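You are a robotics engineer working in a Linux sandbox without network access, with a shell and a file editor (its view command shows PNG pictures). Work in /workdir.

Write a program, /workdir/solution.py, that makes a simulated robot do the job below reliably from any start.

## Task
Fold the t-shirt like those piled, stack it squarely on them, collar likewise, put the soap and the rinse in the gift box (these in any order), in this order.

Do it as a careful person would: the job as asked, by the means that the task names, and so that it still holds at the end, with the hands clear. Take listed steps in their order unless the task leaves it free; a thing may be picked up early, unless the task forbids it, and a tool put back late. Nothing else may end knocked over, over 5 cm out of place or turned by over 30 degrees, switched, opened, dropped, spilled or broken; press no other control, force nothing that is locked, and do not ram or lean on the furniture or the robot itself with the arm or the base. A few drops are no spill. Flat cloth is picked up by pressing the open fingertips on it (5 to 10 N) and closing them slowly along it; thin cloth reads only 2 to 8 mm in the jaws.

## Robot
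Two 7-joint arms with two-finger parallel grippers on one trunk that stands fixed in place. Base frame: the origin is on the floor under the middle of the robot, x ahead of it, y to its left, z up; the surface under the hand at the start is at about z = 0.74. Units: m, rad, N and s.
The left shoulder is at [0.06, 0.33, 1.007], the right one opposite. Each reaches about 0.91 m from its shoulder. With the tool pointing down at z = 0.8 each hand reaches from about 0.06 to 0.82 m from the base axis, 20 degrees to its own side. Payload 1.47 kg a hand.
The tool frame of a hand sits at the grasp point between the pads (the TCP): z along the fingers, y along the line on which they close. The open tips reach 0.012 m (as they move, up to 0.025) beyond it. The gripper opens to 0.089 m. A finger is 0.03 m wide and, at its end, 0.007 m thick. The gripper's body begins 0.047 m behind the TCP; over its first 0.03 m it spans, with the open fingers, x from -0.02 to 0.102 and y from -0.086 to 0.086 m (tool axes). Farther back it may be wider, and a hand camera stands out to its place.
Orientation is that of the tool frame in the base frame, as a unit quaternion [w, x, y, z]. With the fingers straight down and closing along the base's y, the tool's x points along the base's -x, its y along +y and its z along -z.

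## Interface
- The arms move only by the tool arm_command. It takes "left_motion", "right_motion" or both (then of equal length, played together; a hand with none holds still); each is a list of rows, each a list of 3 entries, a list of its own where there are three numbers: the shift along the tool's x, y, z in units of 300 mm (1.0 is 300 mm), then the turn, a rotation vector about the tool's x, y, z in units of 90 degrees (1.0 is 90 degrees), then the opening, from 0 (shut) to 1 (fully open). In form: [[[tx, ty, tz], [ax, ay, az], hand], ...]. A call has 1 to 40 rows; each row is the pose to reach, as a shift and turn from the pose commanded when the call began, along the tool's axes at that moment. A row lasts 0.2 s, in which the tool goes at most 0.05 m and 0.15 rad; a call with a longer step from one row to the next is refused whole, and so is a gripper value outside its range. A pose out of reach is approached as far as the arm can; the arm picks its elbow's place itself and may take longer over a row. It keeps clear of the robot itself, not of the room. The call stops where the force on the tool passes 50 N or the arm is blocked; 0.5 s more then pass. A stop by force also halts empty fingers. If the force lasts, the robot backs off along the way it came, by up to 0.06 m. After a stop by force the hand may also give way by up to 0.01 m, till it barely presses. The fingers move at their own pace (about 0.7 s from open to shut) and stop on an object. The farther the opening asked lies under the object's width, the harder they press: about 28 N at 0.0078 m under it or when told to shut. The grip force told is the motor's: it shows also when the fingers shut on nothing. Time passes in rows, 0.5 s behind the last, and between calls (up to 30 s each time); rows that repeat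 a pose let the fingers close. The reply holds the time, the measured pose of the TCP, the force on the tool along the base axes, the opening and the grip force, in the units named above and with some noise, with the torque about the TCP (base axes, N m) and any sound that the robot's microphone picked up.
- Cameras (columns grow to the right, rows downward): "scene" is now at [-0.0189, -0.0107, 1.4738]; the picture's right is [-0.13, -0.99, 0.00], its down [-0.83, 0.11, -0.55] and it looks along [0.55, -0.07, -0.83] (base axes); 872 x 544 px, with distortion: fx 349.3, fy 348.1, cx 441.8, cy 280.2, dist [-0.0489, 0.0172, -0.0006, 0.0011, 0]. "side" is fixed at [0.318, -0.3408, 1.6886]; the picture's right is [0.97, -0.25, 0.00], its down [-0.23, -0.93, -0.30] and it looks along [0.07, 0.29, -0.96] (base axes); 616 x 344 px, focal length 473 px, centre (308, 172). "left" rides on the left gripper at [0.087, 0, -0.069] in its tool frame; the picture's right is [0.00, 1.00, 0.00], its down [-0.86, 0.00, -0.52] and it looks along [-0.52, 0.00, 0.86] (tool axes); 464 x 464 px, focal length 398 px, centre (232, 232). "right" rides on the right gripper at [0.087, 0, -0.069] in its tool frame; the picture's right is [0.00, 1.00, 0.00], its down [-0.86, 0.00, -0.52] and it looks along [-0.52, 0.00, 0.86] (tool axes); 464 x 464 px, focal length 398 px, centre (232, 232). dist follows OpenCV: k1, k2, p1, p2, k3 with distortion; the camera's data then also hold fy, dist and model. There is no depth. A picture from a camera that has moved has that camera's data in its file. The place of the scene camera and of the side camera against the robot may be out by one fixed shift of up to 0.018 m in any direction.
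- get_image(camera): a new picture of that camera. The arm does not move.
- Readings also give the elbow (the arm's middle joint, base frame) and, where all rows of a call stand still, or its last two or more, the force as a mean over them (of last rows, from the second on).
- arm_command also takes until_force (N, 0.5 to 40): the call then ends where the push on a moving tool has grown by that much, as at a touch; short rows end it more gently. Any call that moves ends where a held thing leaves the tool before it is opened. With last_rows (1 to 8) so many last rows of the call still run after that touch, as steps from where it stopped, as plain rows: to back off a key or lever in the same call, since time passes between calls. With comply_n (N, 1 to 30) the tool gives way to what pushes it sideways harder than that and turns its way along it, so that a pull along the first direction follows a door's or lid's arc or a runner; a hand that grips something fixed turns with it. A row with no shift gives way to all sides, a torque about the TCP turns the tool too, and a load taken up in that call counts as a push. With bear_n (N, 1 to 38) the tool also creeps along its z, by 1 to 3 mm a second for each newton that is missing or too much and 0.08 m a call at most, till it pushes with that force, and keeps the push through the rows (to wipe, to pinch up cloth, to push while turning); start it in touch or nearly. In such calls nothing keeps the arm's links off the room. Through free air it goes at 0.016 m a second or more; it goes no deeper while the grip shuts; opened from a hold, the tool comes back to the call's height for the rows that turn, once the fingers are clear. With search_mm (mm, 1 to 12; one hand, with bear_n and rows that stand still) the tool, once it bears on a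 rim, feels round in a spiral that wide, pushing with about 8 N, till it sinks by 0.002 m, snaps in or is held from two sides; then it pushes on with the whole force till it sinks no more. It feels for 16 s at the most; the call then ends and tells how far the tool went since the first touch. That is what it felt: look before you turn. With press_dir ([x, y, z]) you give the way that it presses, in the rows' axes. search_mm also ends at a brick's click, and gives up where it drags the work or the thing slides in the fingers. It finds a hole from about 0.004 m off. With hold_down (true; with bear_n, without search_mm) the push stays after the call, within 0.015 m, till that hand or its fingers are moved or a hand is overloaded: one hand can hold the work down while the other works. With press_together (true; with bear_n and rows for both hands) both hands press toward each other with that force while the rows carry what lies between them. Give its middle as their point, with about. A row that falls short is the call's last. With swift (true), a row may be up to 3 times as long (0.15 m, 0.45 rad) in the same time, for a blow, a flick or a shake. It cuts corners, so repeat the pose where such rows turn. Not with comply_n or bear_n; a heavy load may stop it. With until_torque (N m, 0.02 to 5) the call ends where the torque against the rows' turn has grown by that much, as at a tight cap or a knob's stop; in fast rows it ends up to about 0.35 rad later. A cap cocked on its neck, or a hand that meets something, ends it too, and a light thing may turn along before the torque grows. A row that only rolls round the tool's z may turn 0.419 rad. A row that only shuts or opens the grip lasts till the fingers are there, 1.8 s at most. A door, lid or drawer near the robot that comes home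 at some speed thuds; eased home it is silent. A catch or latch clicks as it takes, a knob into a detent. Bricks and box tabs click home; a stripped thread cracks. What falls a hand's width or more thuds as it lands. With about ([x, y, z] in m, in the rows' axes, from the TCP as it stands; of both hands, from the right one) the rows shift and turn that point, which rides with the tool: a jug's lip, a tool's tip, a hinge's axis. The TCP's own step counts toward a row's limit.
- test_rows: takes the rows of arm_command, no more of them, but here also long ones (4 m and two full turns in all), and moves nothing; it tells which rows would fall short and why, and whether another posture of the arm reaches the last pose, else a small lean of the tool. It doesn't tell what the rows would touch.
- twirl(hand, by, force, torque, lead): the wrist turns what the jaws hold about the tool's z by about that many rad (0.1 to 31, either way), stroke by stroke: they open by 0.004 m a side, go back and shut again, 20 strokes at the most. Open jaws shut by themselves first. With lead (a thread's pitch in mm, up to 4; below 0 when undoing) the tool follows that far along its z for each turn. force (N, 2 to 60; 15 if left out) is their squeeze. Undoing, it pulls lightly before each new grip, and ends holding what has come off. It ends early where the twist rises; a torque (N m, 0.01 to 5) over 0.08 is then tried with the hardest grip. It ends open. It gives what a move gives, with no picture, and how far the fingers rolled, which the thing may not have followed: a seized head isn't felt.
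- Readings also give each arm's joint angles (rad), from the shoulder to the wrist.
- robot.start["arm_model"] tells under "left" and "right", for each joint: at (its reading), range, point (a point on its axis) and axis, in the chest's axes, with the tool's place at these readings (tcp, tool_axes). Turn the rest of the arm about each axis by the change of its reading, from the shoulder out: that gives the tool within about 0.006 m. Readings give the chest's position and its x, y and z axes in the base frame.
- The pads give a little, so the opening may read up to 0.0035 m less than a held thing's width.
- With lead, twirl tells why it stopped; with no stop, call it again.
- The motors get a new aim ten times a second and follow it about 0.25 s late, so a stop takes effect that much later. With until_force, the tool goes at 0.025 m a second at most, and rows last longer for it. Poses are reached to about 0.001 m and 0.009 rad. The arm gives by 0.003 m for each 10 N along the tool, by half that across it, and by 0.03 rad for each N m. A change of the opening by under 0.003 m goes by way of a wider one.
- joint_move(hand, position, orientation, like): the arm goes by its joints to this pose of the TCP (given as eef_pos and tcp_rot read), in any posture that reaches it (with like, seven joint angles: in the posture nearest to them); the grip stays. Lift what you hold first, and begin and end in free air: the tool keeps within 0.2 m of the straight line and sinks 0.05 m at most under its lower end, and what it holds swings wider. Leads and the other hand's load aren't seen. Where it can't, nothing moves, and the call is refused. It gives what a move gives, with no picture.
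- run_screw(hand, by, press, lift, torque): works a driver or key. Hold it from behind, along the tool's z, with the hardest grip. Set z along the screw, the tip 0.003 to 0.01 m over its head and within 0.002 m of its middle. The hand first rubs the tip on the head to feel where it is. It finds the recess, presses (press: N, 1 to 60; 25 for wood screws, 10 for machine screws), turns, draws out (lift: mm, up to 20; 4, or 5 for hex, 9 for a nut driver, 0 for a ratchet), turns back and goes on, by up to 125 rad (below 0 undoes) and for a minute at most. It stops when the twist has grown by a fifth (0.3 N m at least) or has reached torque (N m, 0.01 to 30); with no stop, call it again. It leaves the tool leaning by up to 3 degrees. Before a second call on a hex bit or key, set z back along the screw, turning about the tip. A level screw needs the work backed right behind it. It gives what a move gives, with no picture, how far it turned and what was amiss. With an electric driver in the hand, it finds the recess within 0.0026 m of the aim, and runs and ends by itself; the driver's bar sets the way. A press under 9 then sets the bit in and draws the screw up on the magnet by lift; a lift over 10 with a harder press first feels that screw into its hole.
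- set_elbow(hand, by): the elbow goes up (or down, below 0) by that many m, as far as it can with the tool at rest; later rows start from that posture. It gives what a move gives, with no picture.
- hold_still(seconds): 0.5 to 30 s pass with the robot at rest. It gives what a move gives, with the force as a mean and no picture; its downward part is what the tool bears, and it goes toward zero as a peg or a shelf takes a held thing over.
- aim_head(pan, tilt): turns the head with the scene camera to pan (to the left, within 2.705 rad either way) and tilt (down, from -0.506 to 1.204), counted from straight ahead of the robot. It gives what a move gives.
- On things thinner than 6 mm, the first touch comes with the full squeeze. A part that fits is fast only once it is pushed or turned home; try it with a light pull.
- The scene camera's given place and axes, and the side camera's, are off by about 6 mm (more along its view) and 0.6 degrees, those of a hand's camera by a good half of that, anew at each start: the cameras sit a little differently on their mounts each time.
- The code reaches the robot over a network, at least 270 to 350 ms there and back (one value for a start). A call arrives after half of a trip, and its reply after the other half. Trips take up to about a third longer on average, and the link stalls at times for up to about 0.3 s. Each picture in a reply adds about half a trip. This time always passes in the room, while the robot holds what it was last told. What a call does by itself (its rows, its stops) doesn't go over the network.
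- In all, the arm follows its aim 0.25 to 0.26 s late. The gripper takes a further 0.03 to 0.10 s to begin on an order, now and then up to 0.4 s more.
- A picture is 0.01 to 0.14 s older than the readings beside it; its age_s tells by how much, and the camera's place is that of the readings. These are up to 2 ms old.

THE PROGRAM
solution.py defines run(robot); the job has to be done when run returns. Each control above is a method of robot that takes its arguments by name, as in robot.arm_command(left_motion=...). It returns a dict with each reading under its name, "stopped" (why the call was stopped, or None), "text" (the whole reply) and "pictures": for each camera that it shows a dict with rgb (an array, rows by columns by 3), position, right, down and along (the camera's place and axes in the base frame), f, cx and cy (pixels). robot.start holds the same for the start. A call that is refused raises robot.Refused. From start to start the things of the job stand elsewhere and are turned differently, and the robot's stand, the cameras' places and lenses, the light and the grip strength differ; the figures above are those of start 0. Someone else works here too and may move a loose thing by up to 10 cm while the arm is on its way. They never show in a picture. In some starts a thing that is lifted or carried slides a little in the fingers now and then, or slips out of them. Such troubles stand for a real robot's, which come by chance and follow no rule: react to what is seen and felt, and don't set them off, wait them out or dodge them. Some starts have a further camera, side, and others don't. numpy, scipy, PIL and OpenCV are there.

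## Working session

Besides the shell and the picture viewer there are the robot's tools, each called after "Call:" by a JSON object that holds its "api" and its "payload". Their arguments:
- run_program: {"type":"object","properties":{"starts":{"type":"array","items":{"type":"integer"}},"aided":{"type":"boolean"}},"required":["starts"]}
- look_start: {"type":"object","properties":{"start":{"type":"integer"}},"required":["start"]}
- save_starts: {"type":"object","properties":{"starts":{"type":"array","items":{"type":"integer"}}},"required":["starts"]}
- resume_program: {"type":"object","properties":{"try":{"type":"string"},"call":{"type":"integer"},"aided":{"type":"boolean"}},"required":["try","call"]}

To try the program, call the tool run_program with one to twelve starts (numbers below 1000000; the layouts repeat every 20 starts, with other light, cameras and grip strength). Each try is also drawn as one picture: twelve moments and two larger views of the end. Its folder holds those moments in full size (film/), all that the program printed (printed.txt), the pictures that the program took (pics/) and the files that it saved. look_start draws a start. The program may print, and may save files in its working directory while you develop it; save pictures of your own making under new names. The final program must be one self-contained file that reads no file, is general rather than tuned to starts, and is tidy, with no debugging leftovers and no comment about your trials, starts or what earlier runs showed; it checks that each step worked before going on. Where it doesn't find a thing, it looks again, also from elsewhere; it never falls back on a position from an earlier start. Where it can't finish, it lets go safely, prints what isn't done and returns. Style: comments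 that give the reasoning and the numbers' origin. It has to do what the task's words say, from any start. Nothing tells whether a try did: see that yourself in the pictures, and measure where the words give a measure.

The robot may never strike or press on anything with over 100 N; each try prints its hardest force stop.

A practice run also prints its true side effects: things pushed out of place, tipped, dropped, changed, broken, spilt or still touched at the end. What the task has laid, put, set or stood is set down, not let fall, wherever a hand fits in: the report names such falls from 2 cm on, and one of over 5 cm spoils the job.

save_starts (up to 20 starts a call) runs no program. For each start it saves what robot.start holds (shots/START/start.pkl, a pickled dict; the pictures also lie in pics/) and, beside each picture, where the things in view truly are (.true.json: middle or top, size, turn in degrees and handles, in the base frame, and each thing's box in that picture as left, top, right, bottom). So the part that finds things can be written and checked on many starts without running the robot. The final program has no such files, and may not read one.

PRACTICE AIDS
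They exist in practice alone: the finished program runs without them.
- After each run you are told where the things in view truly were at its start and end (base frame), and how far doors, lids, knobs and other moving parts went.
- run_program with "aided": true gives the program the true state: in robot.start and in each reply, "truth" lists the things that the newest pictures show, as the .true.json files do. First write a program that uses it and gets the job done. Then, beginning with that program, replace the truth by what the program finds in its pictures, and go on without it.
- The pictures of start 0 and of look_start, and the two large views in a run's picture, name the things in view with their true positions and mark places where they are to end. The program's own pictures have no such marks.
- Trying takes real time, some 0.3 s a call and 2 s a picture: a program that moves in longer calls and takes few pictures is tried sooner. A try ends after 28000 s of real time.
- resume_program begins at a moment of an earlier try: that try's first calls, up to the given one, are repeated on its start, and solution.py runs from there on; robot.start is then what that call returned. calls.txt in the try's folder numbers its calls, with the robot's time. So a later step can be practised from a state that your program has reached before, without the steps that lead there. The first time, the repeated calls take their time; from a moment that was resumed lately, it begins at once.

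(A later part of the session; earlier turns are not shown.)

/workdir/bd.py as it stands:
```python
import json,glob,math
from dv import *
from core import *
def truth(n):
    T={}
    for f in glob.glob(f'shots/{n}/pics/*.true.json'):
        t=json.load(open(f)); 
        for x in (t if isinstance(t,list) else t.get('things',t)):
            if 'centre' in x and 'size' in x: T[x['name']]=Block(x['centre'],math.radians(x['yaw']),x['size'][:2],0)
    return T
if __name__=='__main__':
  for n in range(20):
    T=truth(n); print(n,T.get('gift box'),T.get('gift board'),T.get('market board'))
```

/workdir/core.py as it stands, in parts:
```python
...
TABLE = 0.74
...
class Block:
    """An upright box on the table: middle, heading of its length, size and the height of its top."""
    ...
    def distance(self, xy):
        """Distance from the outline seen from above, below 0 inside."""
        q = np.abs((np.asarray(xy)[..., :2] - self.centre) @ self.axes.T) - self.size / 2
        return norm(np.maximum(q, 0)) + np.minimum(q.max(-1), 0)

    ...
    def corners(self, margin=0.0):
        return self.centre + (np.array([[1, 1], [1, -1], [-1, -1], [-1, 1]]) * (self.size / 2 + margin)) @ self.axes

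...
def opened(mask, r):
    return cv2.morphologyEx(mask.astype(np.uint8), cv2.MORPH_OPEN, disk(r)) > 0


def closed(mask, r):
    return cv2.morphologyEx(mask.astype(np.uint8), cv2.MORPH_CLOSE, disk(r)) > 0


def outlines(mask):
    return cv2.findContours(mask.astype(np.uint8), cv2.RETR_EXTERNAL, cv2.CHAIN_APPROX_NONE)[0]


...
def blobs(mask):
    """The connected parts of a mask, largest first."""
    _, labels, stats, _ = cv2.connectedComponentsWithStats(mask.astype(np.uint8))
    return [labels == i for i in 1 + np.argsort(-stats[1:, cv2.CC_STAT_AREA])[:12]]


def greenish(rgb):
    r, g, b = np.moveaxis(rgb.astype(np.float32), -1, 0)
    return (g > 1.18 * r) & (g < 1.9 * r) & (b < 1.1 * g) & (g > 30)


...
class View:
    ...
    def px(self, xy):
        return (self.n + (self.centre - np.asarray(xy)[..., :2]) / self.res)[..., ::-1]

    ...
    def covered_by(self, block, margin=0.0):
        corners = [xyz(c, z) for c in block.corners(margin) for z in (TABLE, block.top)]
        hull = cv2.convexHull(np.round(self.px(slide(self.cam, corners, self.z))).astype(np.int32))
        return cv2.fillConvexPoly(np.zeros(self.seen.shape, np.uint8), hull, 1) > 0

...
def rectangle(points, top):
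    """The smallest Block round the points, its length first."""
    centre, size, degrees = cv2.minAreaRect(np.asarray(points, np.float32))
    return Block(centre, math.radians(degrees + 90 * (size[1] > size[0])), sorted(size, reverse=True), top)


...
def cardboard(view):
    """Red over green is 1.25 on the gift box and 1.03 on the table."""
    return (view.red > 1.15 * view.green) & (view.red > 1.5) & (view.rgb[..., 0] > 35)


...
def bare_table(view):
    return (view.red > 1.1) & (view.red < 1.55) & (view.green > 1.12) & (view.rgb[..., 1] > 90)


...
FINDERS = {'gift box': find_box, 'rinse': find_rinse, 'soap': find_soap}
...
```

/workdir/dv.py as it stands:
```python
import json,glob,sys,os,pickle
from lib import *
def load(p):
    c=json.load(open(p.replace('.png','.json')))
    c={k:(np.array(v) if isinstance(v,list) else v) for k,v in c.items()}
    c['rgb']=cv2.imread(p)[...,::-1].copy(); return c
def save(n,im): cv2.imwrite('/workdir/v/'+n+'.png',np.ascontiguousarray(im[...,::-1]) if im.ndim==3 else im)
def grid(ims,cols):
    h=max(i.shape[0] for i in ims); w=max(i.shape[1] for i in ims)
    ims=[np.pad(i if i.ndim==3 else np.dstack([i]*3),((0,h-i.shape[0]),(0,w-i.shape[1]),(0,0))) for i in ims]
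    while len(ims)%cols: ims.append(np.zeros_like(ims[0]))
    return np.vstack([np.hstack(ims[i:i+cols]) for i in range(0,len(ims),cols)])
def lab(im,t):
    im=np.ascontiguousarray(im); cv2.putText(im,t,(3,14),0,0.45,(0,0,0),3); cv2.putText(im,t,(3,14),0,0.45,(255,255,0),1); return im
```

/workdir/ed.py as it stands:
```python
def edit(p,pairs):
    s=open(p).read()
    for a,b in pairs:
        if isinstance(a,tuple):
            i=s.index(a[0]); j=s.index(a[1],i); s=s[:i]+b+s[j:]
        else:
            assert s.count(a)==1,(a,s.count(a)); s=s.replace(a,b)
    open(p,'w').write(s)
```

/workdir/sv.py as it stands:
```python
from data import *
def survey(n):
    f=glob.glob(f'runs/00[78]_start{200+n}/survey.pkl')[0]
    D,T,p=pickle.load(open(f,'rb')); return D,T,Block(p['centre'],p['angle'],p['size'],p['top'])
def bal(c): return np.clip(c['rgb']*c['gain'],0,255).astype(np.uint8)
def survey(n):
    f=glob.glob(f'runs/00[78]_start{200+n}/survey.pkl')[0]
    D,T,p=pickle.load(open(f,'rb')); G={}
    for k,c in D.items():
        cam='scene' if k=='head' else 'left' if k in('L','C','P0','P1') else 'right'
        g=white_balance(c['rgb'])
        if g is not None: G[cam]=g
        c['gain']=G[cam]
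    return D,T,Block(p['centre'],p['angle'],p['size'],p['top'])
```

View /workdir/v/a.png

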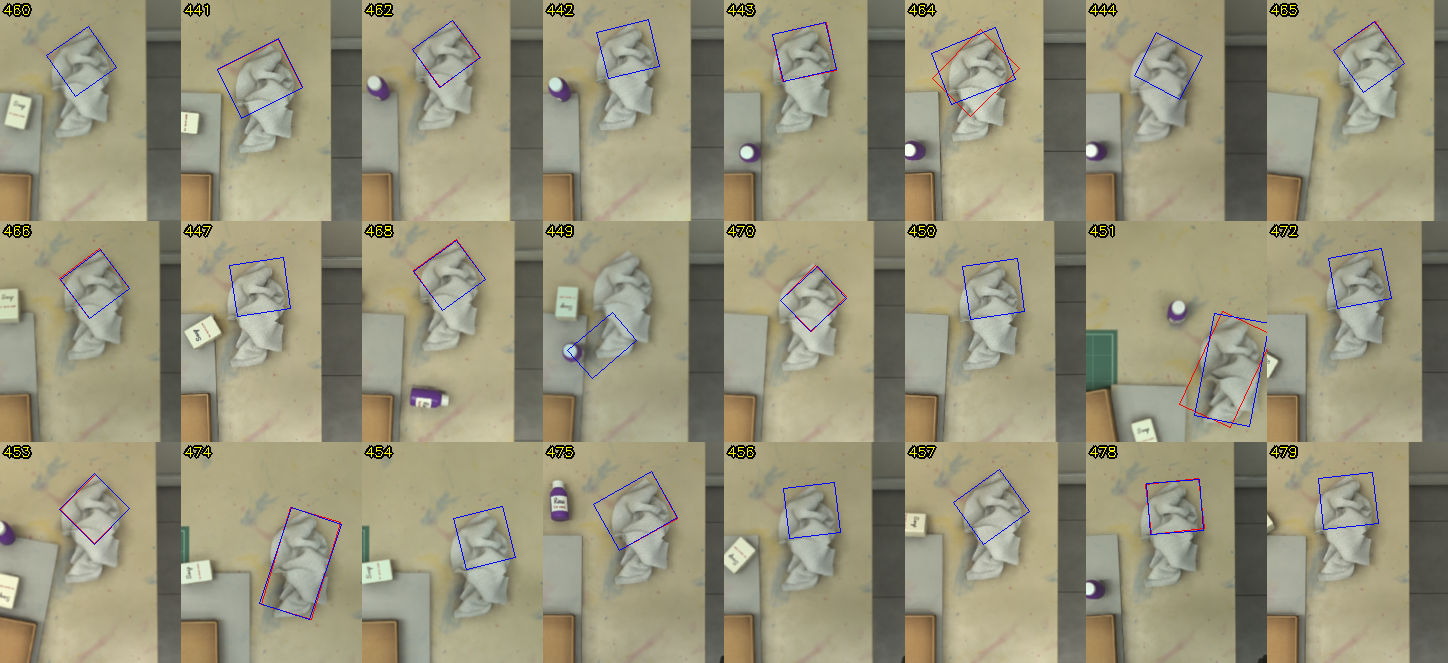

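```bash
cd /workdir && cat > t15.py <<'E'
from bd import *
import time
BOARD = np.array([0.33, 0.15])
def table_top(view):
    return cv2.convexHull(view.grid[opened(bare_table(view) | greenish(view.rgb), 6)].astype(np.float32))
def board_and_rag(view, things):
    free = opened(bare_table(view) | greenish(view.rgb), 2)
    hull = cv2.convexHull(np.round(view.px(view.grid[opened(free, 6)])).astype(np.int32))
    top = cv2.fillConvexPoly(np.zeros(free.shape, np.uint8), hull, 1) > 0
    grey = (np.abs(view.red - 1.04) < 0.14) & (np.abs(view.green - 1.06) < 0.1) & (view.rgb[..., 1] > 70) & top
    for thing in things:
        grey &= ~view.covered_by(thing, 0.005)
    evidence, fits = np.float32(grey) - (free & ~grey) - ~top, []
    window = (view.grid - view.centre)[view.n - 90:view.n + 91, view.n - 90:view.n + 91]
    for angle in np.arange(0, math.pi, 0.035):
        total = cv2.filter2D(evidence, -1, np.float32(Block((0, 0), angle, BOARD, 0).distance(window) < 0))
        fits.append((total.max(), total.argmax(), angle))
    _, at, angle = max(fits)
    board = Block(view.grid.reshape(-1, 2)[at], angle, BOARD, TABLE + 0.009)
    parts = blobs(opened(closed(grey & ~view.covered_by(board, 0.006), 2), 5))
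    return board, rectangle(view.grid[parts[0]], TABLE + 0.06) if parts else None
ims=[]
for f in sorted(glob.glob('v/bb*.pkl'),key=lambda d:int(d[-7:-4])%20):
    v,th=pickle.load(open(f,'rb'))
    im=np.clip(v.rgb,0,255).astype(np.uint8).copy(); t=time.time()
    b,r=board_and_rag(v,[th[k] for k in FINDERS])
    for q,c in ((b,(255,0,0)),(r,(0,0,255))):
        if q: cv2.polylines(im,[v.px(q.corners()).round().astype(np.int32)],True,c,1)
    tb=truth(int(f[-7:-4])%20)['gift board']
    print(f[-7:-4],'%.3f'%np.abs(b.distance(tb.corners())).max(),'%.1f'%(time.time()-t),end='; ')
    ims.append(lab(im[20:-20,10:-70],f[-7:-4]))
save('a',grid(ims,6))
E
python t15.py; grep -h "^truth" runs/025_*/log.txt | cut -c1-420 | head -12
```

```text
460 0.156 0.9; 441 0.126 0.9; 462 0.166 0.9; 442 0.160 0.9; 443 0.175 0.8; 464 0.168 0.8; 444 0.161 0.8; 465 0.165 0.8; 466 0.440 0.8; 447 0.383 0.8; 468 0.168 0.8; 449 0.152 0.8; 470 0.426 0.8; 450 0.160 0.8; 451 0.002 0.8; 472 0.175 0.8; 453 0.148 0.8; 474 0.004 0.8; 454 0.001 0.8; 475 0.181 0.8; 456 0.181 0.8; 457 0.427 0.8; 478 0.180 0.8; 479 0.408 0.8; truth {'name': 'tie-dyed t-shirt', 'centre': [0.414, 0.403, 0.826], 'corners': [[0.292, 0.369, 0.832], [0.479, 0.269, 0.822], [0.545, 0.443, 0.815], [0.358, 0.517, 0.833]], 'top_z': 0.849, 'own_corners': [[0.492, 0.39, 0.832], [0.45, 0.341, 0.829], [0.436, 0.383, 0.816], [0.451, 0.452, 0.831]], 'lies_open': 0.27, 'neck': [0.516, 0.348, 0.813]}
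truth {'name': 'tie-dyed t-shirt', 'centre': [0.518, 0.212, 0.825], 'corners': [[0.418, 0.292, 0.828], [0.446, 0.089, 0.822], [0.633, 0.148, 0.815], [0.6, 0.328, 0.833]], 'top_z': 0.847, 'own_corners': [[0.614, 0.291, 0.811], [0.604, 0.189, 0.818], [0.544, 0.182, 0.82], [0.518, 0.204, 0.826]], 'lies_open': 0.28, 'neck': [0.625, 0.249, 0.816]}
truth {'name': 'tie-dyed t-shirt', 'centre': [0.419, 0.337, 0.824], 'corners': [[0.297, 0.385, 0.834], [0.371, 0.216, 0.828], [0.543, 0.273, 0.827], [0.457, 0.466, 0.828]], 'top_z': 0.846, 'own_corners': [[0.501, 0.401, 0.813], [0.491, 0.364, 0.833], [0.467, 0.334, 0.83], [0.432, 0.368, 0.824]], 'lies_open': 0.28, 'neck': [0.517, 0.381, 0.815]}
truth {'name': 'tie-dyed t-shirt', 'centre': [0.41, 0.476, 0.825], 'corners': [[0.295, 0.415, 0.827], [0.476, 0.357, 0.824], [0.544, 0.551, 0.814], [0.346, 0.581, 0.825]], 'top_z': 0.852, 'own_corners': [[0.546, 0.532, 0.821], [0.488, 0.437, 0.83], [0.451, 0.457, 0.816], [0.392, 0.469, 0.819]], 'lies_open': 0.28, 'neck': [0.511, 0.448, 0.82]}
truth {'name': 'tie-dyed t-shirt', 'centre': [0.42, 0.417, 0.826], 'corners': [[0.306, 0.373, 0.831], [0.487, 0.304, 0.827], [0.54, 0.461, 0.834], [0.362, 0.526, 0.824]], 'top_z': 0.854, 'own_corners': [[0.51, 0.423, 0.828], [0.48, 0.38, 0.821], [0.45, 0.434, 0.836], [0.423, 0.43, 0.816]], 'lies_open': 0.26, 'neck': [0.526, 0.372, 0.813]}
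truth {'name': 'tie-dyed t-shirt', 'centre': [0.437, 0.362, 0.828], 'corners': [[0.323, 0.331, 0.827], [0.493, 0.25, 0.827], [0.563, 0.398, 0.826], [0.381, 0.471, 0.827]], 'top_z': 0.852, 'own_corners': [[0.527, 0.348, 0.821], [0.442, 0.271, 0.82], [0.476, 0.356, 0.824], [0.451, 0.3, 0.831]], 'lies_open': 0.24, 'neck': [0.538, 0.319, 0.812]}
truth {'name': 'tie-dyed t-shirt', 'centre': [0.419, 0.279, 0.825], 'corners': [[0.311, 0.342, 0.832], [0.338, 0.181, 0.836], [0.528, 0.195, 0.817], [0.501, 0.389, 0.83]], 'top_z': 0.847, 'own_corners': [[0.514, 0.325, 0.822], [0.508, 0.279, 0.823], [0.423, 0.239, 0.827], [0.423, 0.327, 0.82]], 'lies_open': 0.26, 'neck': [0.525, 0.279, 0.817]}
truth {'name': 'tie-dyed t-shirt', 'centre': [0.41, 0.393, 0.827], 'corners': [[0.307, 0.319, 0.828], [0.509, 0.295, 0.825], [0.52, 0.474, 0.831], [0.325, 0.479, 0.826]], 'top_z': 0.851, 'own_corners': [[0.506, 0.437, 0.814], [0.474, 0.384, 0.822], [0.415, 0.34, 0.83], [0.447, 0.445, 0.828]], 'lies_open': 0.26, 'neck': [0.521, 0.374, 0.815]}
truth {'name': 'tie-dyed t-shirt', 'centre': [0.513, 0.215, 0.825], 'corners': [[0.408, 0.144, 0.837], [0.611, 0.115, 0.815], [0.629, 0.276, 0.812], [0.435, 0.307, 0.825]], 'top_z': 0.85, 'own_corners': [[0.631, 0.227, 0.825], [0.556, 0.124, 0.828], [0.52, 0.198, 0.819], [0.514, 0.257, 0.821]], 'lies_open': 0.26, 'neck': [0.603, 0.193, 0.821]}
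truth {'name': 'tie-dyed t-shirt', 'centre': [0.416, 0.308, 0.827], 'corners': [[0.323, 0.388, 0.822], [0.336, 0.223, 0.833], [0.524, 0.224, 0.821], [0.504, 0.409, 0.829]], 'top_z': 0.852, 'own_corners': [[0.5, 0.333, 0.821], [0.454, 0.228, 0.822], [0.433, 0.259, 0.834], [0.416, 0.332, 0.833]], 'lies_open': 0.25, 'neck': [0.523, 0.321, 0.815]}
truth {'name': 'tie-dyed t-shirt', 'centre': [0.458, 0.353, 0.825], 'corners': [[0.354, 0.293, 0.815], [0.525, 0.237, 0.835], [0.578, 0.434, 0.829], [0.396, 0.462, 0.835]], 'top_z': 0.852, 'own_corners': [[0.55, 0.363, 0.815], [0.509, 0.32, 0.817], [0.446, 0.249, 0.805], [0.487, 0.389, 0.83]], 'lies_open': 0.29, 'neck': [0.578, 0.343, 0.813]}
truth {'name': 'tie-dyed t-shirt', 'centre': [0.4, 0.352, 0.825], 'corners': [[0.314, 0.444, 0.829], [0.301, 0.274, 0.831], [0.485, 0.259, 0.821], [0.501, 0.451, 0.817]], 'top_z': 0.847, 'own_corners': [[0.498, 0.376, 0.824], [0.468, 0.322, 0.829], [0.386, 0.305, 0.823], [0.444, 0.387, 0.824]], 'lies_open': 0.27, 'neck': [0.516, 0.366, 0.817]}
```

View /workdir/v/a.png

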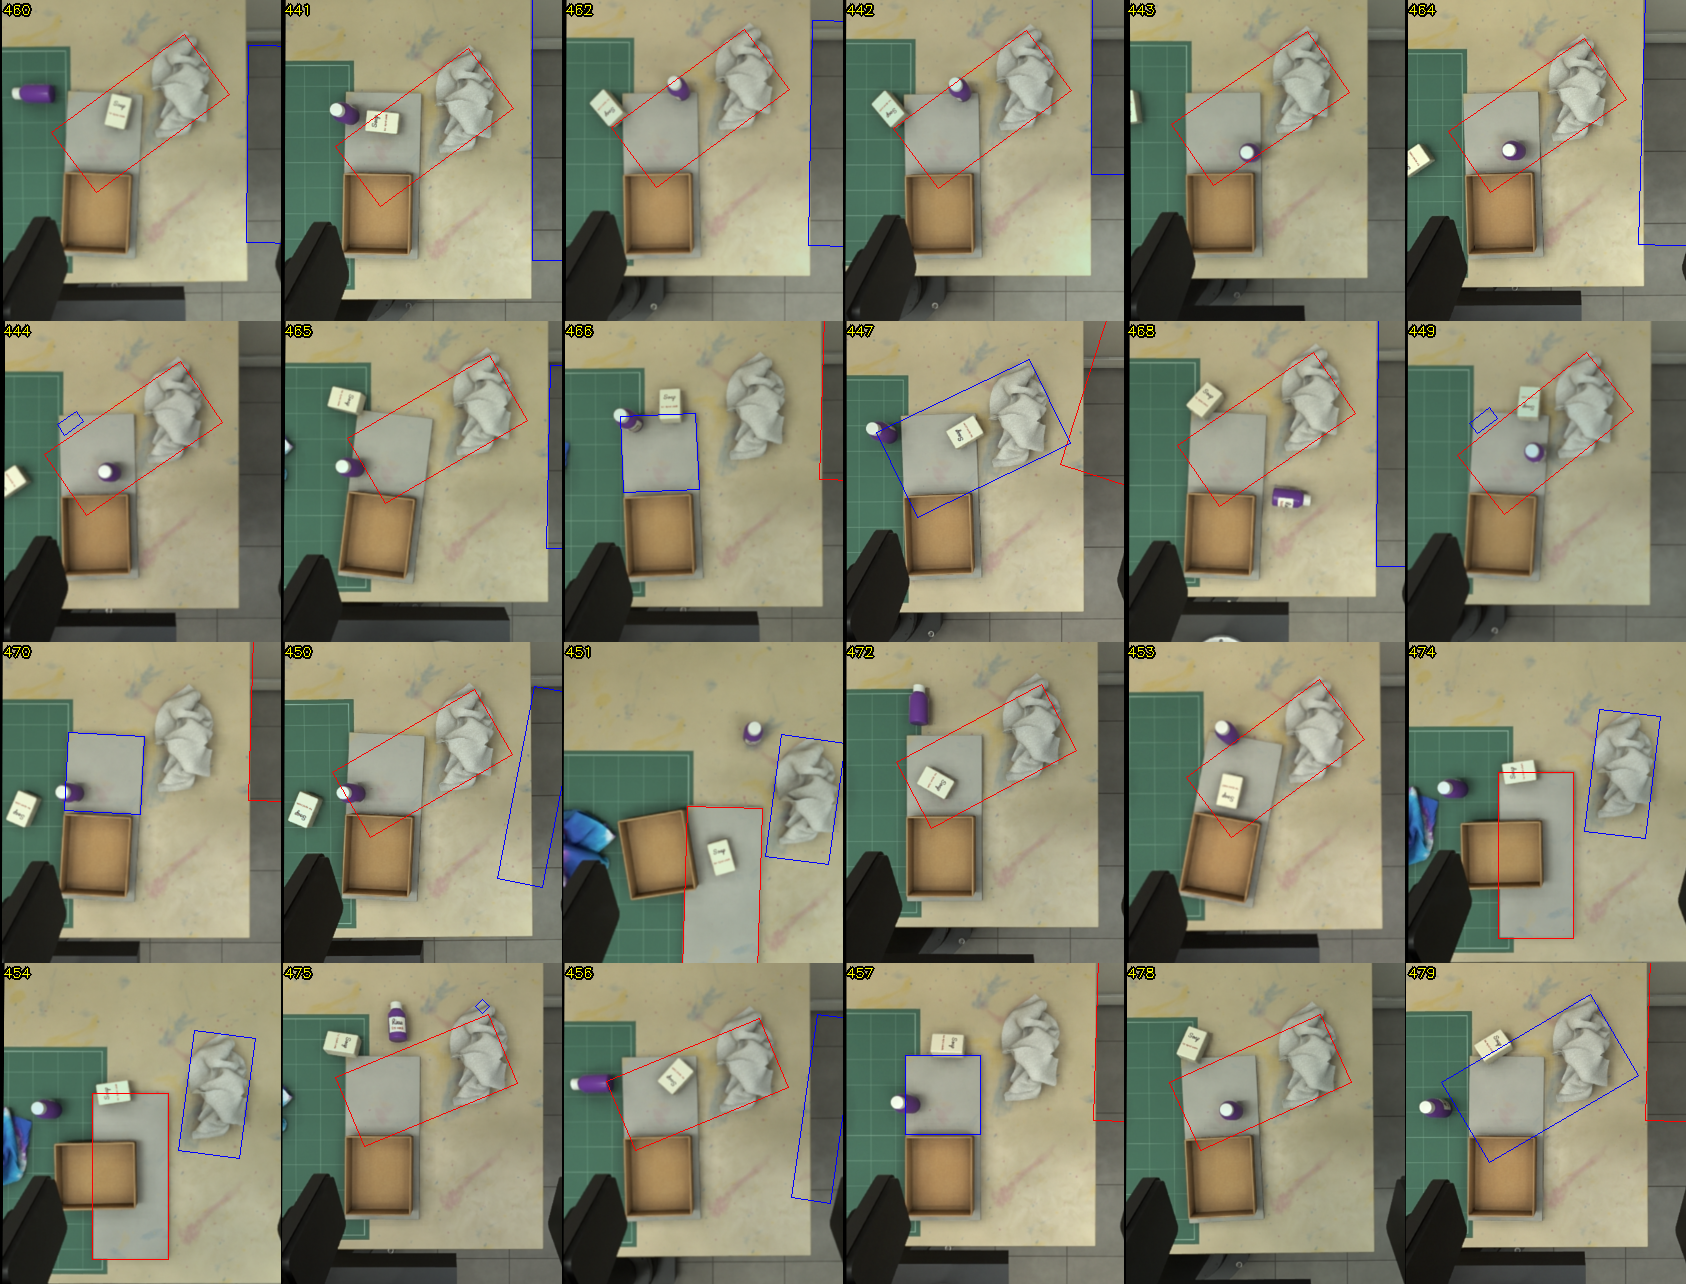

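```bash
cd /workdir && python - <<'E'
from ed import edit
edit('t15.py',[("view.grid[opened(free, 6)]","view.grid[blobs(opened(free, 6))[0]]"),
("np.float32(grey) - (free & ~grey) - ~top, []","np.float32(grey | cardboard(view)) - 4 * (free & ~grey | ~top), []"),
("np.float32(grey | cardboard(view)) - 4 * (free & ~grey | ~top), []","np.float32(grey + 0.5 * cardboard(view) - 4 * (free & ~grey | ~top)), []")])
E
python t15.py
```

```text
460 0.005 0.8; 441 0.003 0.8; 462 0.003 0.8; 442 0.005 0.8; 443 0.004 0.8; 464 0.003 0.8; 444 0.003 0.8; 465 0.007 0.8; 466 0.007 0.8; 447 0.003 0.8; 468 0.003 0.8; 449 0.004 0.8; 470 0.002 0.8; 450 0.006 0.8; 451 0.103 0.8; 472 0.002 0.8; 453 0.011 0.8; 474 0.004 0.8; 454 0.001 0.8; 475 0.003 0.8; 456 0.006 0.8; 457 0.002 0.8; 478 0.010 0.8; 479 0.003 0.8; 
```

View /workdir/v/a.png

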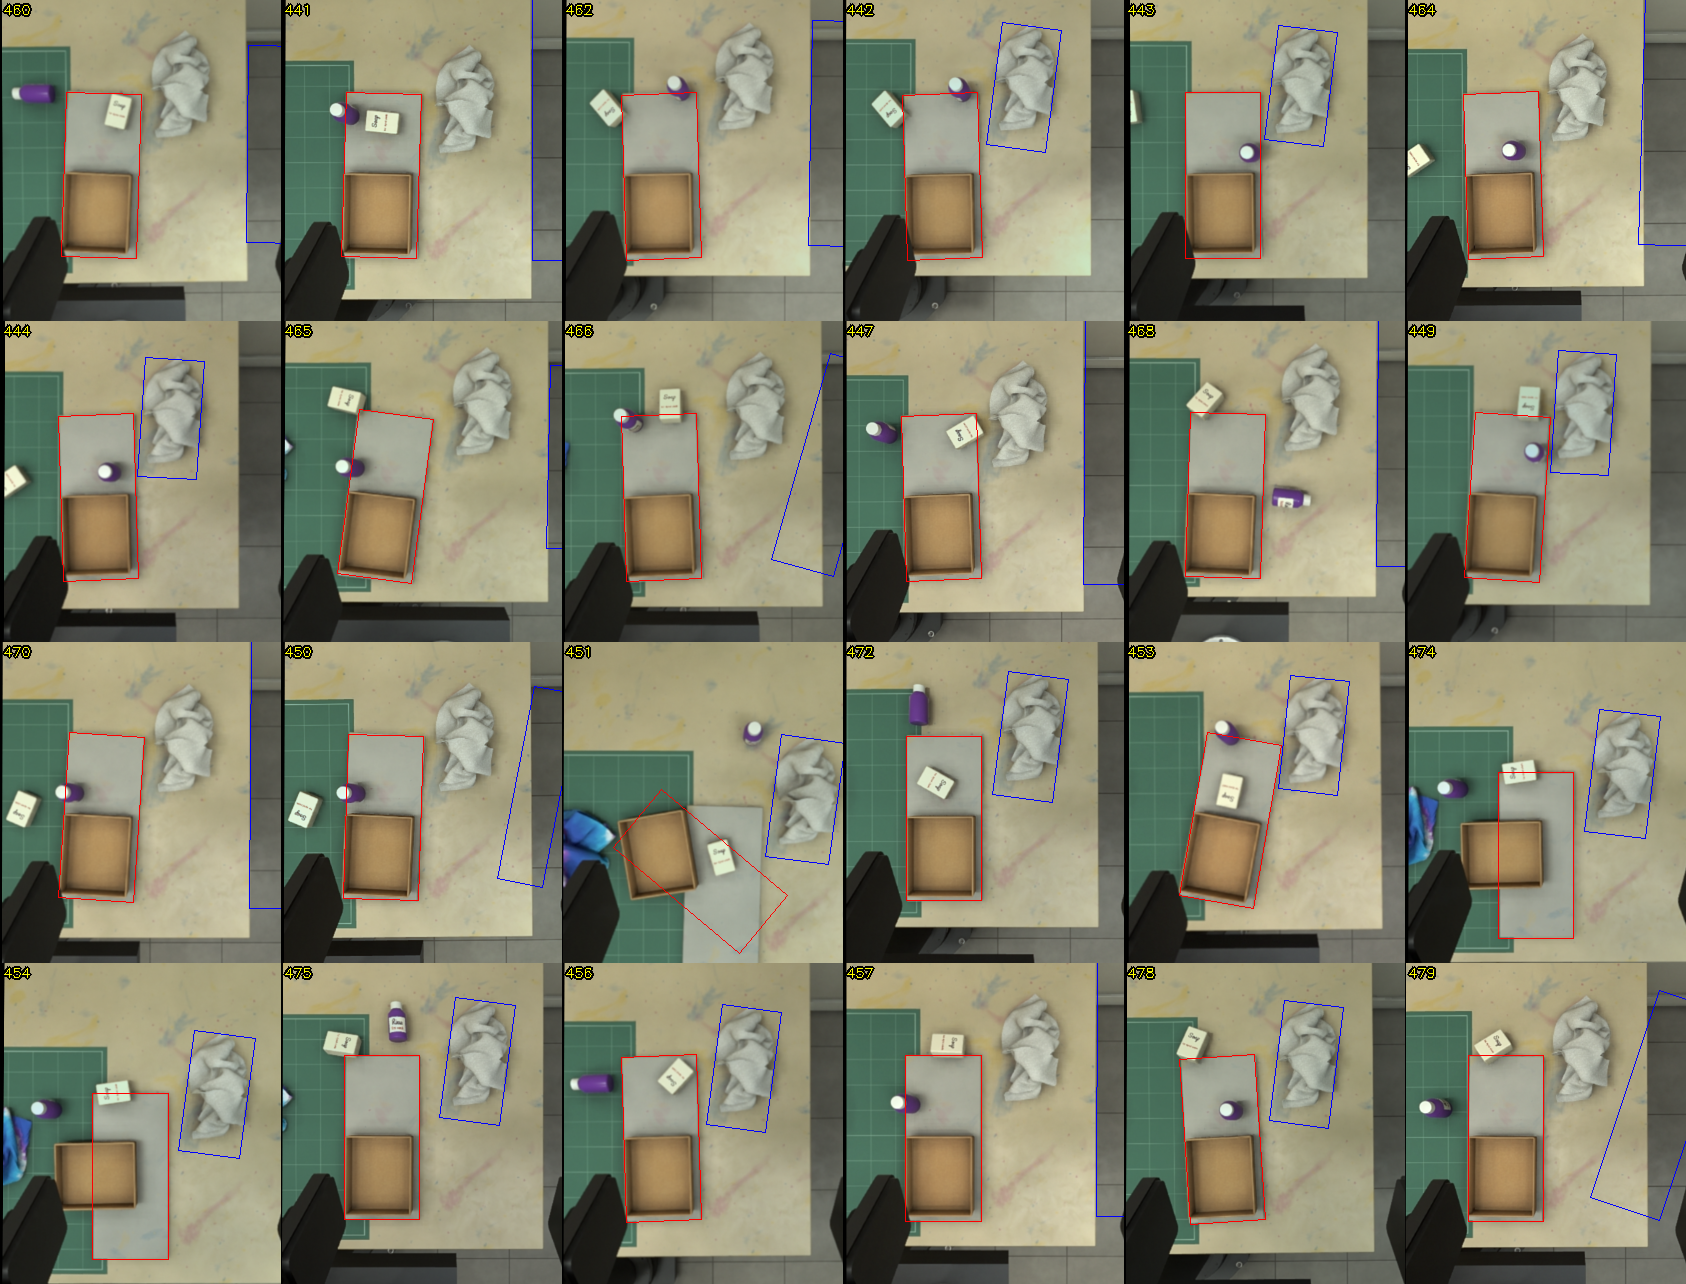

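```bash
cd /workdir && python - <<'E'
from bd import *
ims=[]
for n in (460,466,450,451,479,457):
    v,th=pickle.load(open(f'v/bb{n}.pkl','rb'))
    im=np.clip(v.rgb,0,255).astype(np.uint8).copy()
    free = opened(bare_table(v) | greenish(v.rgb), 2)
    for p in blobs(opened(free,6))[:4]: cv2.drawContours(im,outlines(p),-1,(255,0,0),1)
    ims.append(lab(im,str(n)))
save('a',grid(ims,3))
E
```

```text
(no output)
```

View /workdir/v/a.png

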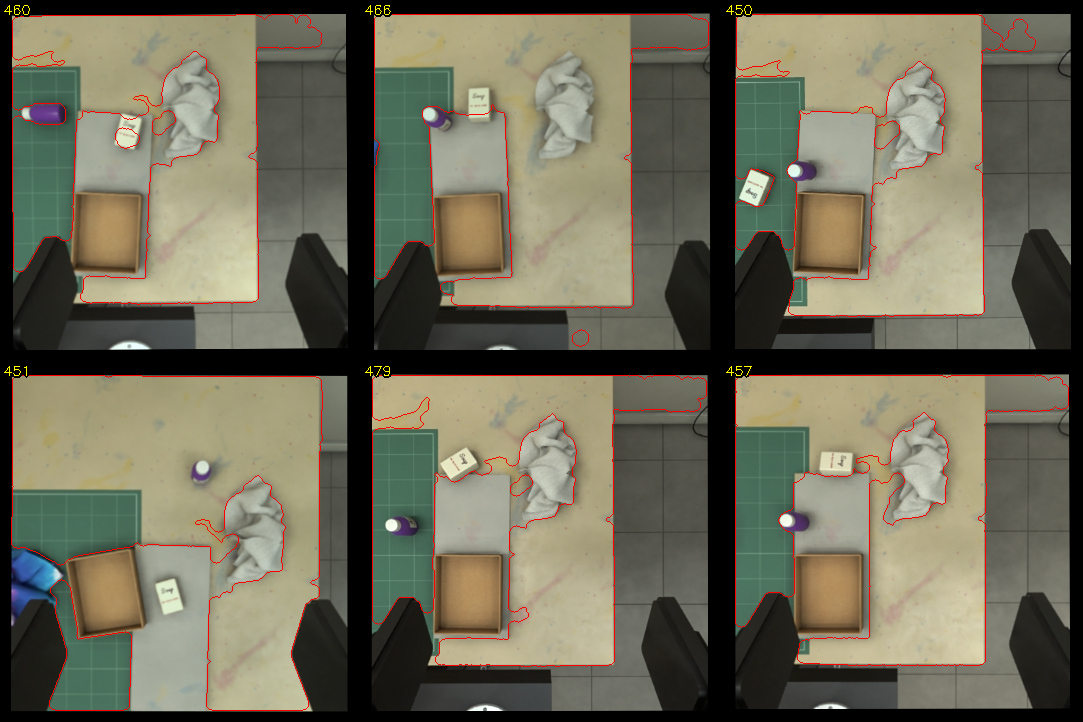

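```bash
cd /workdir && python - <<'E'
from bd import *
for f in sorted(glob.glob('v/bb*.pkl'),key=lambda d:int(d[-7:-4])%20):
    v,th=pickle.load(open(f,'rb'))
    b=opened(bare_table(v),4)
    near=b&(v.grid[...,0]<v.centre[0]+0.1)&(v.grid[...,0]>v.centre[0]-0.1); e=v.grid[near,1].min()
    wall=b&(v.grid[...,1]<e-0.03); tab=b&~wall
    print(f[-7:-4],'edge %.3f'%e,'table',np.round(np.percentile(v.red[tab],[2,10,50,98]),2),np.round(np.percentile(v.green[tab],[2,50]),2),'wall',np.round(np.percentile(v.red[wall],[50,98]),2) if wall.any() else '', np.round(np.percentile(v.green[wall],[50,98]),2) if wall.any() else '')
E
```

```text
460 edge -0.590 table [1.12 1.2  1.28 1.38] [1.14 1.24] wall [1.12 1.14] [1.14 1.15]
441 edge -0.545 table [1.12 1.19 1.29 1.39] [1.14 1.25] wall [1.12 1.13] [1.14 1.15]
462 edge -0.694 table [1.14 1.19 1.28 1.4 ] [1.14 1.23] wall [1.17 1.19] [1.17 1.18]
442 edge -0.693 table [1.13 1.19 1.27 1.39] [1.14 1.22] wall [1.13 1.14] [1.13 1.14]
443 edge -0.591 table [1.15 1.2  1.29 1.4 ] [1.15 1.26] wall  
464 edge -0.587 table [1.14 1.22 1.32 1.41] [1.14 1.26] wall [1.12 1.14] [1.13 1.15]
444 edge -0.590 table [1.15 1.22 1.31 1.4 ] [1.15 1.25] wall  
465 edge -0.544 table [1.13 1.21 1.3  1.41] [1.14 1.26] wall [1.12 1.13] [1.14 1.15]
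466 edge -0.602 table [1.12 1.21 1.3  1.4 ] [1.13 1.26] wall [1.13 1.16] [1.14 1.16]
447 edge -0.686 table [1.16 1.21 1.29 1.38] [1.14 1.23] wall [1.17 1.19] [1.15 1.16]
468 edge -0.641 table [1.13 1.19 1.29 1.41] [1.13 1.24] wall [1.16 1.18] [1.16 1.17]
449 edge -0.694 table [1.14 1.17 1.25 1.35] [1.14 1.22] wall [1.11 1.12] [1.13 1.14]
470 edge -0.692 table [1.14 1.21 1.3  1.4 ] [1.14 1.25] wall [1.16 1.18] [1.15 1.16]
450 edge -0.692 table [1.14 1.2  1.28 1.38] [1.14 1.24] wall [1.12 1.14] [1.13 1.15]
451 edge -0.542 table [1.16 1.22 1.32 1.44] [1.16 1.28] wall  
472 edge -0.595 table [1.15 1.2  1.28 1.39] [1.14 1.24] wall [1.13 1.15] [1.13 1.14]
453 edge -0.591 table [1.16 1.23 1.33 1.42] [1.14 1.25] wall [1.15 1.16] [1.13 1.14]
474 edge -0.689 table [1.16 1.2  1.29 1.42] [1.15 1.25] wall  
454 edge -0.689 table [1.16 1.2  1.29 1.41] [1.16 1.25] wall  
475 edge -0.634 table [1.15 1.2  1.28 1.4 ] [1.15 1.23] wall  
456 edge -0.634 table [1.12 1.19 1.29 1.39] [1.14 1.24] wall [1.12 1.14] [1.14 1.15]
457 edge -0.642 table [1.15 1.22 1.32 1.42] [1.14 1.25] wall [1.15 1.17] [1.14 1.16]
478 edge -0.580 table [1.14 1.21 1.29 1.4 ] [1.16 1.26] wall  
479 edge -0.589 table [1.15 1.22 1.31 1.41] [1.14 1.25] wall [1.15 1.17] [1.14 1.16]
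```

```bash
cd /workdir && cat > t15.py <<'E'
from bd import *
import time
BOARD = np.array([0.33, 0.15])
def table_top(view):
    bare = bare_table(view)
    sure = opened(bare & (view.red > np.median(view.red[bare]) - 0.04) | greenish(view.rgb), 4)
    return cv2.fillConvexPoly(np.zeros(bare.shape, np.uint8), cv2.convexHull(cv2.findNonZero(np.uint8(sure))), 1) > 0
def board_and_rag(view, things):
    top, free = table_top(view), opened(bare_table(view) | greenish(view.rgb), 2)
    grey = (np.abs(view.red - 1.04) < 0.14) & (np.abs(view.green - 1.06) < 0.1) & (view.rgb[..., 1] > 70) & top
    for thing in things:
        grey &= ~view.covered_by(thing, 0.005)
    evidence, fits = np.float32(grey + 0.5 * cardboard(view) - 4 * (free & ~grey | view.seen & ~top)), []
    window = (view.grid - view.centre)[view.n - 90:view.n + 91, view.n - 90:view.n + 91]
    for angle in np.arange(0, math.pi, 0.035):
        total = cv2.filter2D(evidence, -1, np.float32(Block((0, 0), angle, BOARD, 0).distance(window) < 0))
        fits.append((total.max(), total.argmax(), angle))
    _, at, angle = max(fits)
    board = Block(view.grid.reshape(-1, 2)[at], angle, BOARD, TABLE + 0.009)
    parts = blobs(opened(closed(grey & ~view.covered_by(board, 0.006), 2), 5))
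    return board, rectangle(view.grid[parts[0]], TABLE + 0.06) if parts else None
ims=[]
for f in sorted(glob.glob('v/bb*.pkl'),key=lambda d:int(d[-7:-4])%20):
    v,th=pickle.load(open(f,'rb'))
    im=np.clip(v.rgb,0,255).astype(np.uint8).copy(); t=time.time()
    b,r=board_and_rag(v,[th[k] for k in FINDERS])
    cv2.drawContours(im,outlines(table_top(v)),-1,(255,255,255),1)
    for q,c in ((b,(255,0,0)),(r,(0,0,255))):
        if q: cv2.polylines(im,[v.px(q.corners()).round().astype(np.int32)],True,c,1)
    tb=truth(int(f[-7:-4])%20)['gift board']
    print(f[-7:-4],'%.3f'%np.abs(b.distance(tb.corners())).max(),end='; ')
    ims.append(lab(cv2.resize(im,(270,270),interpolation=cv2.INTER_AREA),f[-7:-4]))
save('a',grid(ims,6))
E
python t15.py
```

```text
460 0.005; 441 0.003; 462 0.003; 442 0.005; 443 0.004; 464 0.003; 444 0.003; 465 0.007; 466 0.007; 447 0.003; 468 0.003; 449 0.004; 470 0.002; 450 0.006; 451 0.166; 472 0.002; 453 0.011; 474 0.004; 454 0.001; 475 0.003; 456 0.006; 457 0.002; 478 0.010; 479 0.003; 
```

View /workdir/v/a.png

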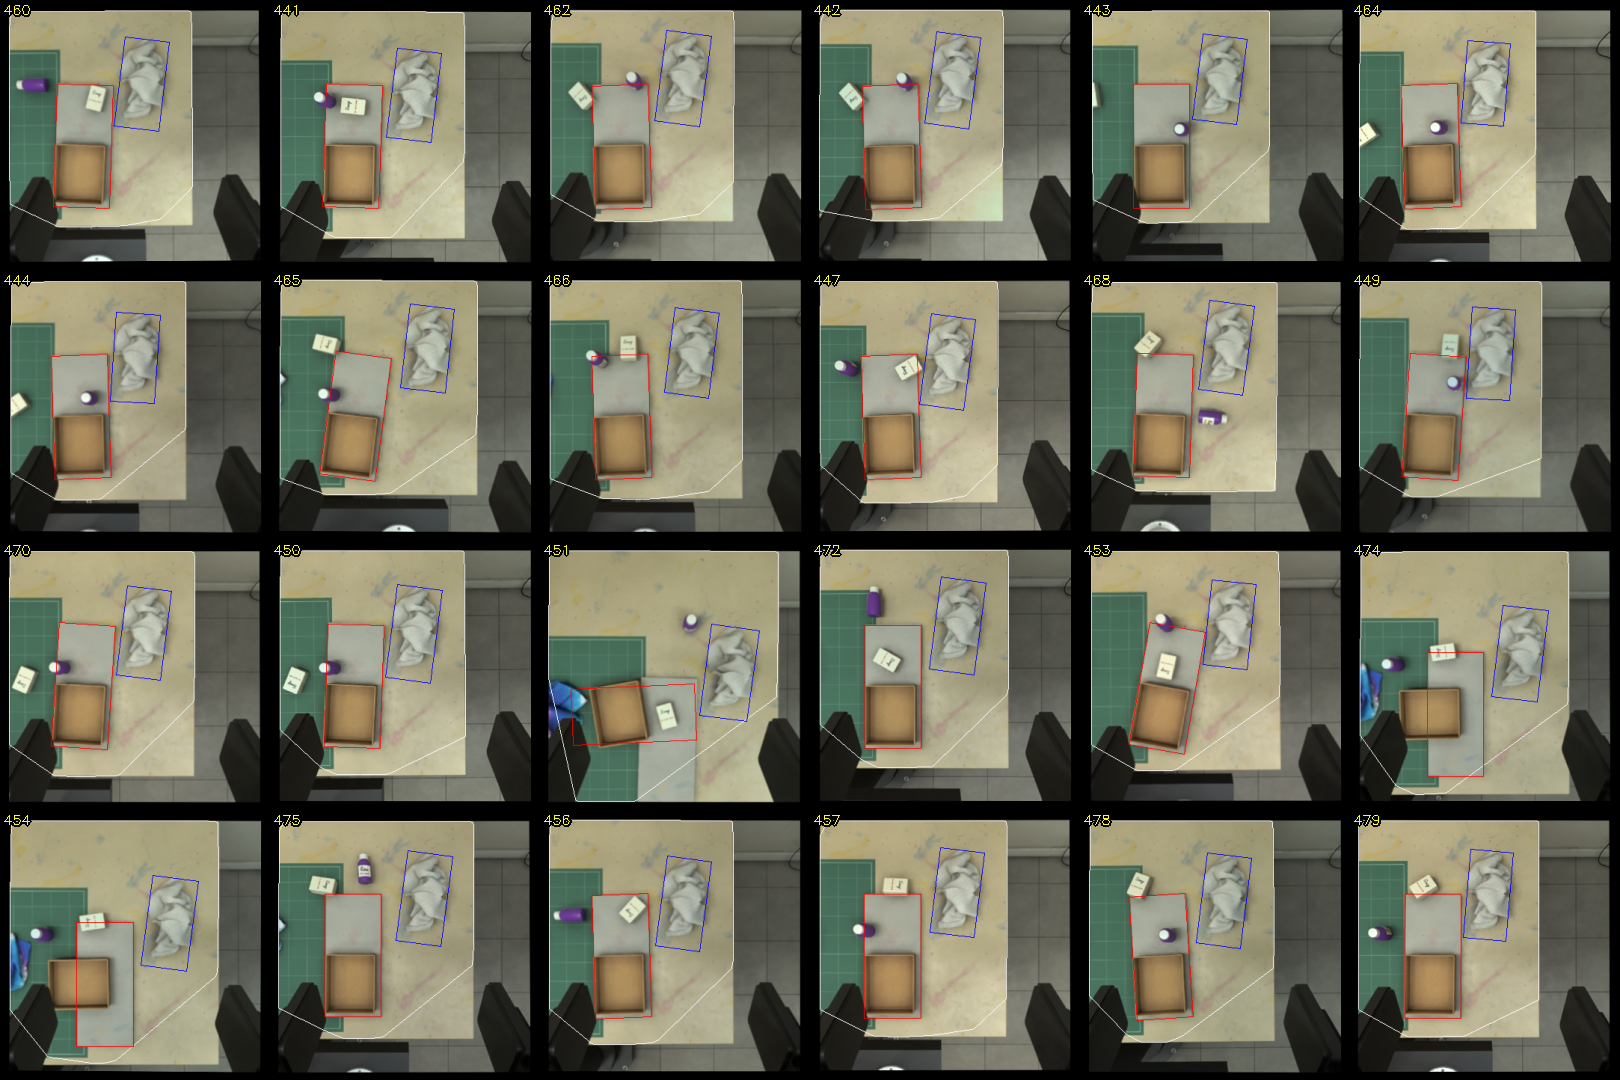

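```bash
cd /workdir && mkdir -p old/v14 && cp src/*.py old/v14/ && cp solution.py old/v14/solution.py && cat fake.py | head -60; cat at.py; cat sheet.py; cat lays.py; cat runs/025_start478/calls.txt | sed -n '1,12p'
```

```text
# kinematic dry run with canned pictures, to catch plain bugs
import sys,pickle,os,json
from sv import *
class Fake:
    class Refused(Exception): pass
    def __init__(s,start):
        s.start=pickle.load(open(f'/workdir/shots/{start}/start.pkl','rb')); s.r=dict(s.start); s.r['stopped']=None; s.width=0.004
    def aim_head(s,**k): return s.r
    def joint_move(s,**k): return s.r
    def arm_command(s,**k):
        r=dict(s.r,stopped=None,text='')
        for h in HANDS:
            if h+'_motion' not in k: continue
            m=k[h+'_motion']; assert len(m)<=40
            w,x,y,z=r[h+'_tcp_rot']; R=Rotation.from_quat([x,y,z,w]); pp=np.zeros(3); pr=Rotation.identity(); f=3 if k.get('swift') else 1
            for t,a,g in m:
                t=np.array(t)*0.3; q=Rotation.from_rotvec(np.array(a)*math.pi/2)
                assert norm(t-pp)<=0.05*f and (pr.inv()*q).magnitude()<=0.15*f; pp,pr=t,q
            r[h+'_eef_pos']=(np.array(r[h+'_eef_pos'])+R.apply(pp)).tolist(); q=(R*pr).as_quat(); r[h+'_tcp_rot']=[q[3],*q[:3]]; r[h+'_finger_gap']=max(g*0.089,s.width); n=len(m)
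        r['t']+=0.2*n+0.8; s.r=r; return r
def setup(n):
    D,T,p=survey(n); r=Fake(n); b=Bench(r)
    b.things['pile']=Block(p.centre,p.angle,FOLDED+0.01,0.812)
    for name in ('soap','rinse'): b.things[name]=FINDERS[name](D[name],np.array(T[name]['centre'][:2]),0.16)
    b.things['gift box']=find_box(D['R'],(0.5,-0.33),0.33) or find_box(D['C'],(0.5,0),0.33)
    b.edge={16:0.35,2:.3,7:.3,9:.3,14:.3,1:.25,3:.25,12:.25,18:.25}.get(n,0.2)
    b.beside_box=View(D['R'],(0.5,-0.33))
    b.lane=b.lane_beside(b.things['gift box'])
    b.arms.move(each(HANDS, z=1.05, yaw=math.pi)); b.park()
    return r,b,D,T
def cam_of(f):
    cam=pickle.load(open(f,'rb'))[0]; g=white_balance(cam['rgb']); cam['gain']=g if g is not None else cam_of.g; cam_of.g=cam['gain']; return cam
if __name__=='__main__':
    os.makedirs('/tmp/f',exist_ok=True)
    r,b,D,T=setup(8); cams=[cam_of(f) for f in sorted(glob.glob('runs/006_start48/view*.pkl'))]
    c=np.array([0.503,-0.003,0]); M=np.diag([-1.,-1,1])
    for cam in cams:
        cam['position']=c+M@(cam['position']-c)
        for k in ('right','down','along'): cam[k]=M@cam[k]
    os.chdir('/tmp/f'); open('log.txt','w')
    sh=Shirt(b); i=[0]
    b.picture=lambda c: D['head'] if c=='scene' else cams[min(i[0],6)]
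    orig=Shirt.pinch
    def pinch(s,*a,**k): i[0]+=1; return orig(s,*a,**k)
    Shirt.pinch=pinch; b.locate_pile=lambda:b.things['pile']; sh.on_table=lambda:False
    X['leeways']=(1,)
    try: sh.fold_and_stack()
    except Trouble as t: print(t)
    sh.stack(Block((0.62,0),0.1,FOLDED,TABLE+0.018))
    sh.hang_from(xyz(b.things["pile"].centre,0.812),0)
    i[0]=0; sh.draw_out(sh.look())
    b.locate=lambda n:b.things[n]
    print(move_box(b,b.things['gift box'].centre+[0,-0.08]))
    for name,w in (('soap',0.04),('rinse',0.035)):
        g=Gift(b,name); b.picture=lambda c:D[name]; r.width=w; g.put_aside(sh.work_zone()); g.pack(); print(g.packed())
# at.py RUN_startN word : call number just before the look that precedes the first log line starting with word
import sys,re
d='runs/'+sys.argv[1]; t=None; last=None
for l in open(d+'/log.txt'):
    m=re.search(r't=([0-9.]+)\] (\w*)',l)
    if m and m[2]!='travel': t=float(m[1])
    if l.startswith(sys.argv[2]): break
best=min((abs(float(l.split()[1])-t),int(l.split()[0])) for l in open(d+'/calls.txt') if l[0].isdigit())
print(sys.argv[1],best[1],t)
import sys
from dv import *
run=sys.argv[1]; starts=sys.argv[2].split(','); S=int(sys.argv[3]) if len(sys.argv)>3 else 230; sel=sys.argv[4] if len(sys.argv)>4 else ':'
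rows=[]
for s in starts:
    fs=eval('sorted(glob.glob(f"runs/{run}_start{s}/view*.png"))['+sel+']')
    rows.append([lab(cv2.resize(cv2.imread(f)[30:-30,30:-30,::-1],(S,S),interpolation=cv2.INTER_AREA),s+':'+f[-6:-4]) for f in fs])
n=max(map(len,rows)); z=np.zeros((S,S,3),np.uint8)
save('a',grid([im for r in rows for im in r+[z]*(n-len(r))],n))
import sys,re,glob
for d in sorted(glob.glob(f'runs/{sys.argv[1]}')):
    o=[];v=None
    for l in open(d+'/log.txt'):
        if l.startswith('view'): v=int(l.split()[1])
        if l.startswith('fit'): m=re.search(r',(-?1),misfit (\S*)\)',l); o.append(f"| {v}:{'B' if m[1]=='1' else 'F'}{m[2][1:4]}")
        if l.startswith('hem guesses'): o.append('/'.join(x[1:4] for x in re.findall(r'misfit (\S*)\)',l)))
        for k,c in (('hem [','H'),('tips','T'),('shoulders','S'),('flat','FLAT')):
            if l.startswith(k): o.append(c)
        if '] give up' in l: o.append('slip')
        if '] release' in l and o and o[-1] in 'HTS': o.append('miss')
    print(d[-3:],' '.join(o))
1 1.4 s aim_head
2 6.8 s arm_command
3 9.7 s arm_command
4 10.0 s get_image
5 13.4 s arm_command
6 13.8 s get_image
7 16.1 s arm_command
8 16.4 s get_image
9 18.9 s arm_command
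10 19.2 s get_image
11 21.9 s arm_command
12 24.5 s arm_command
```

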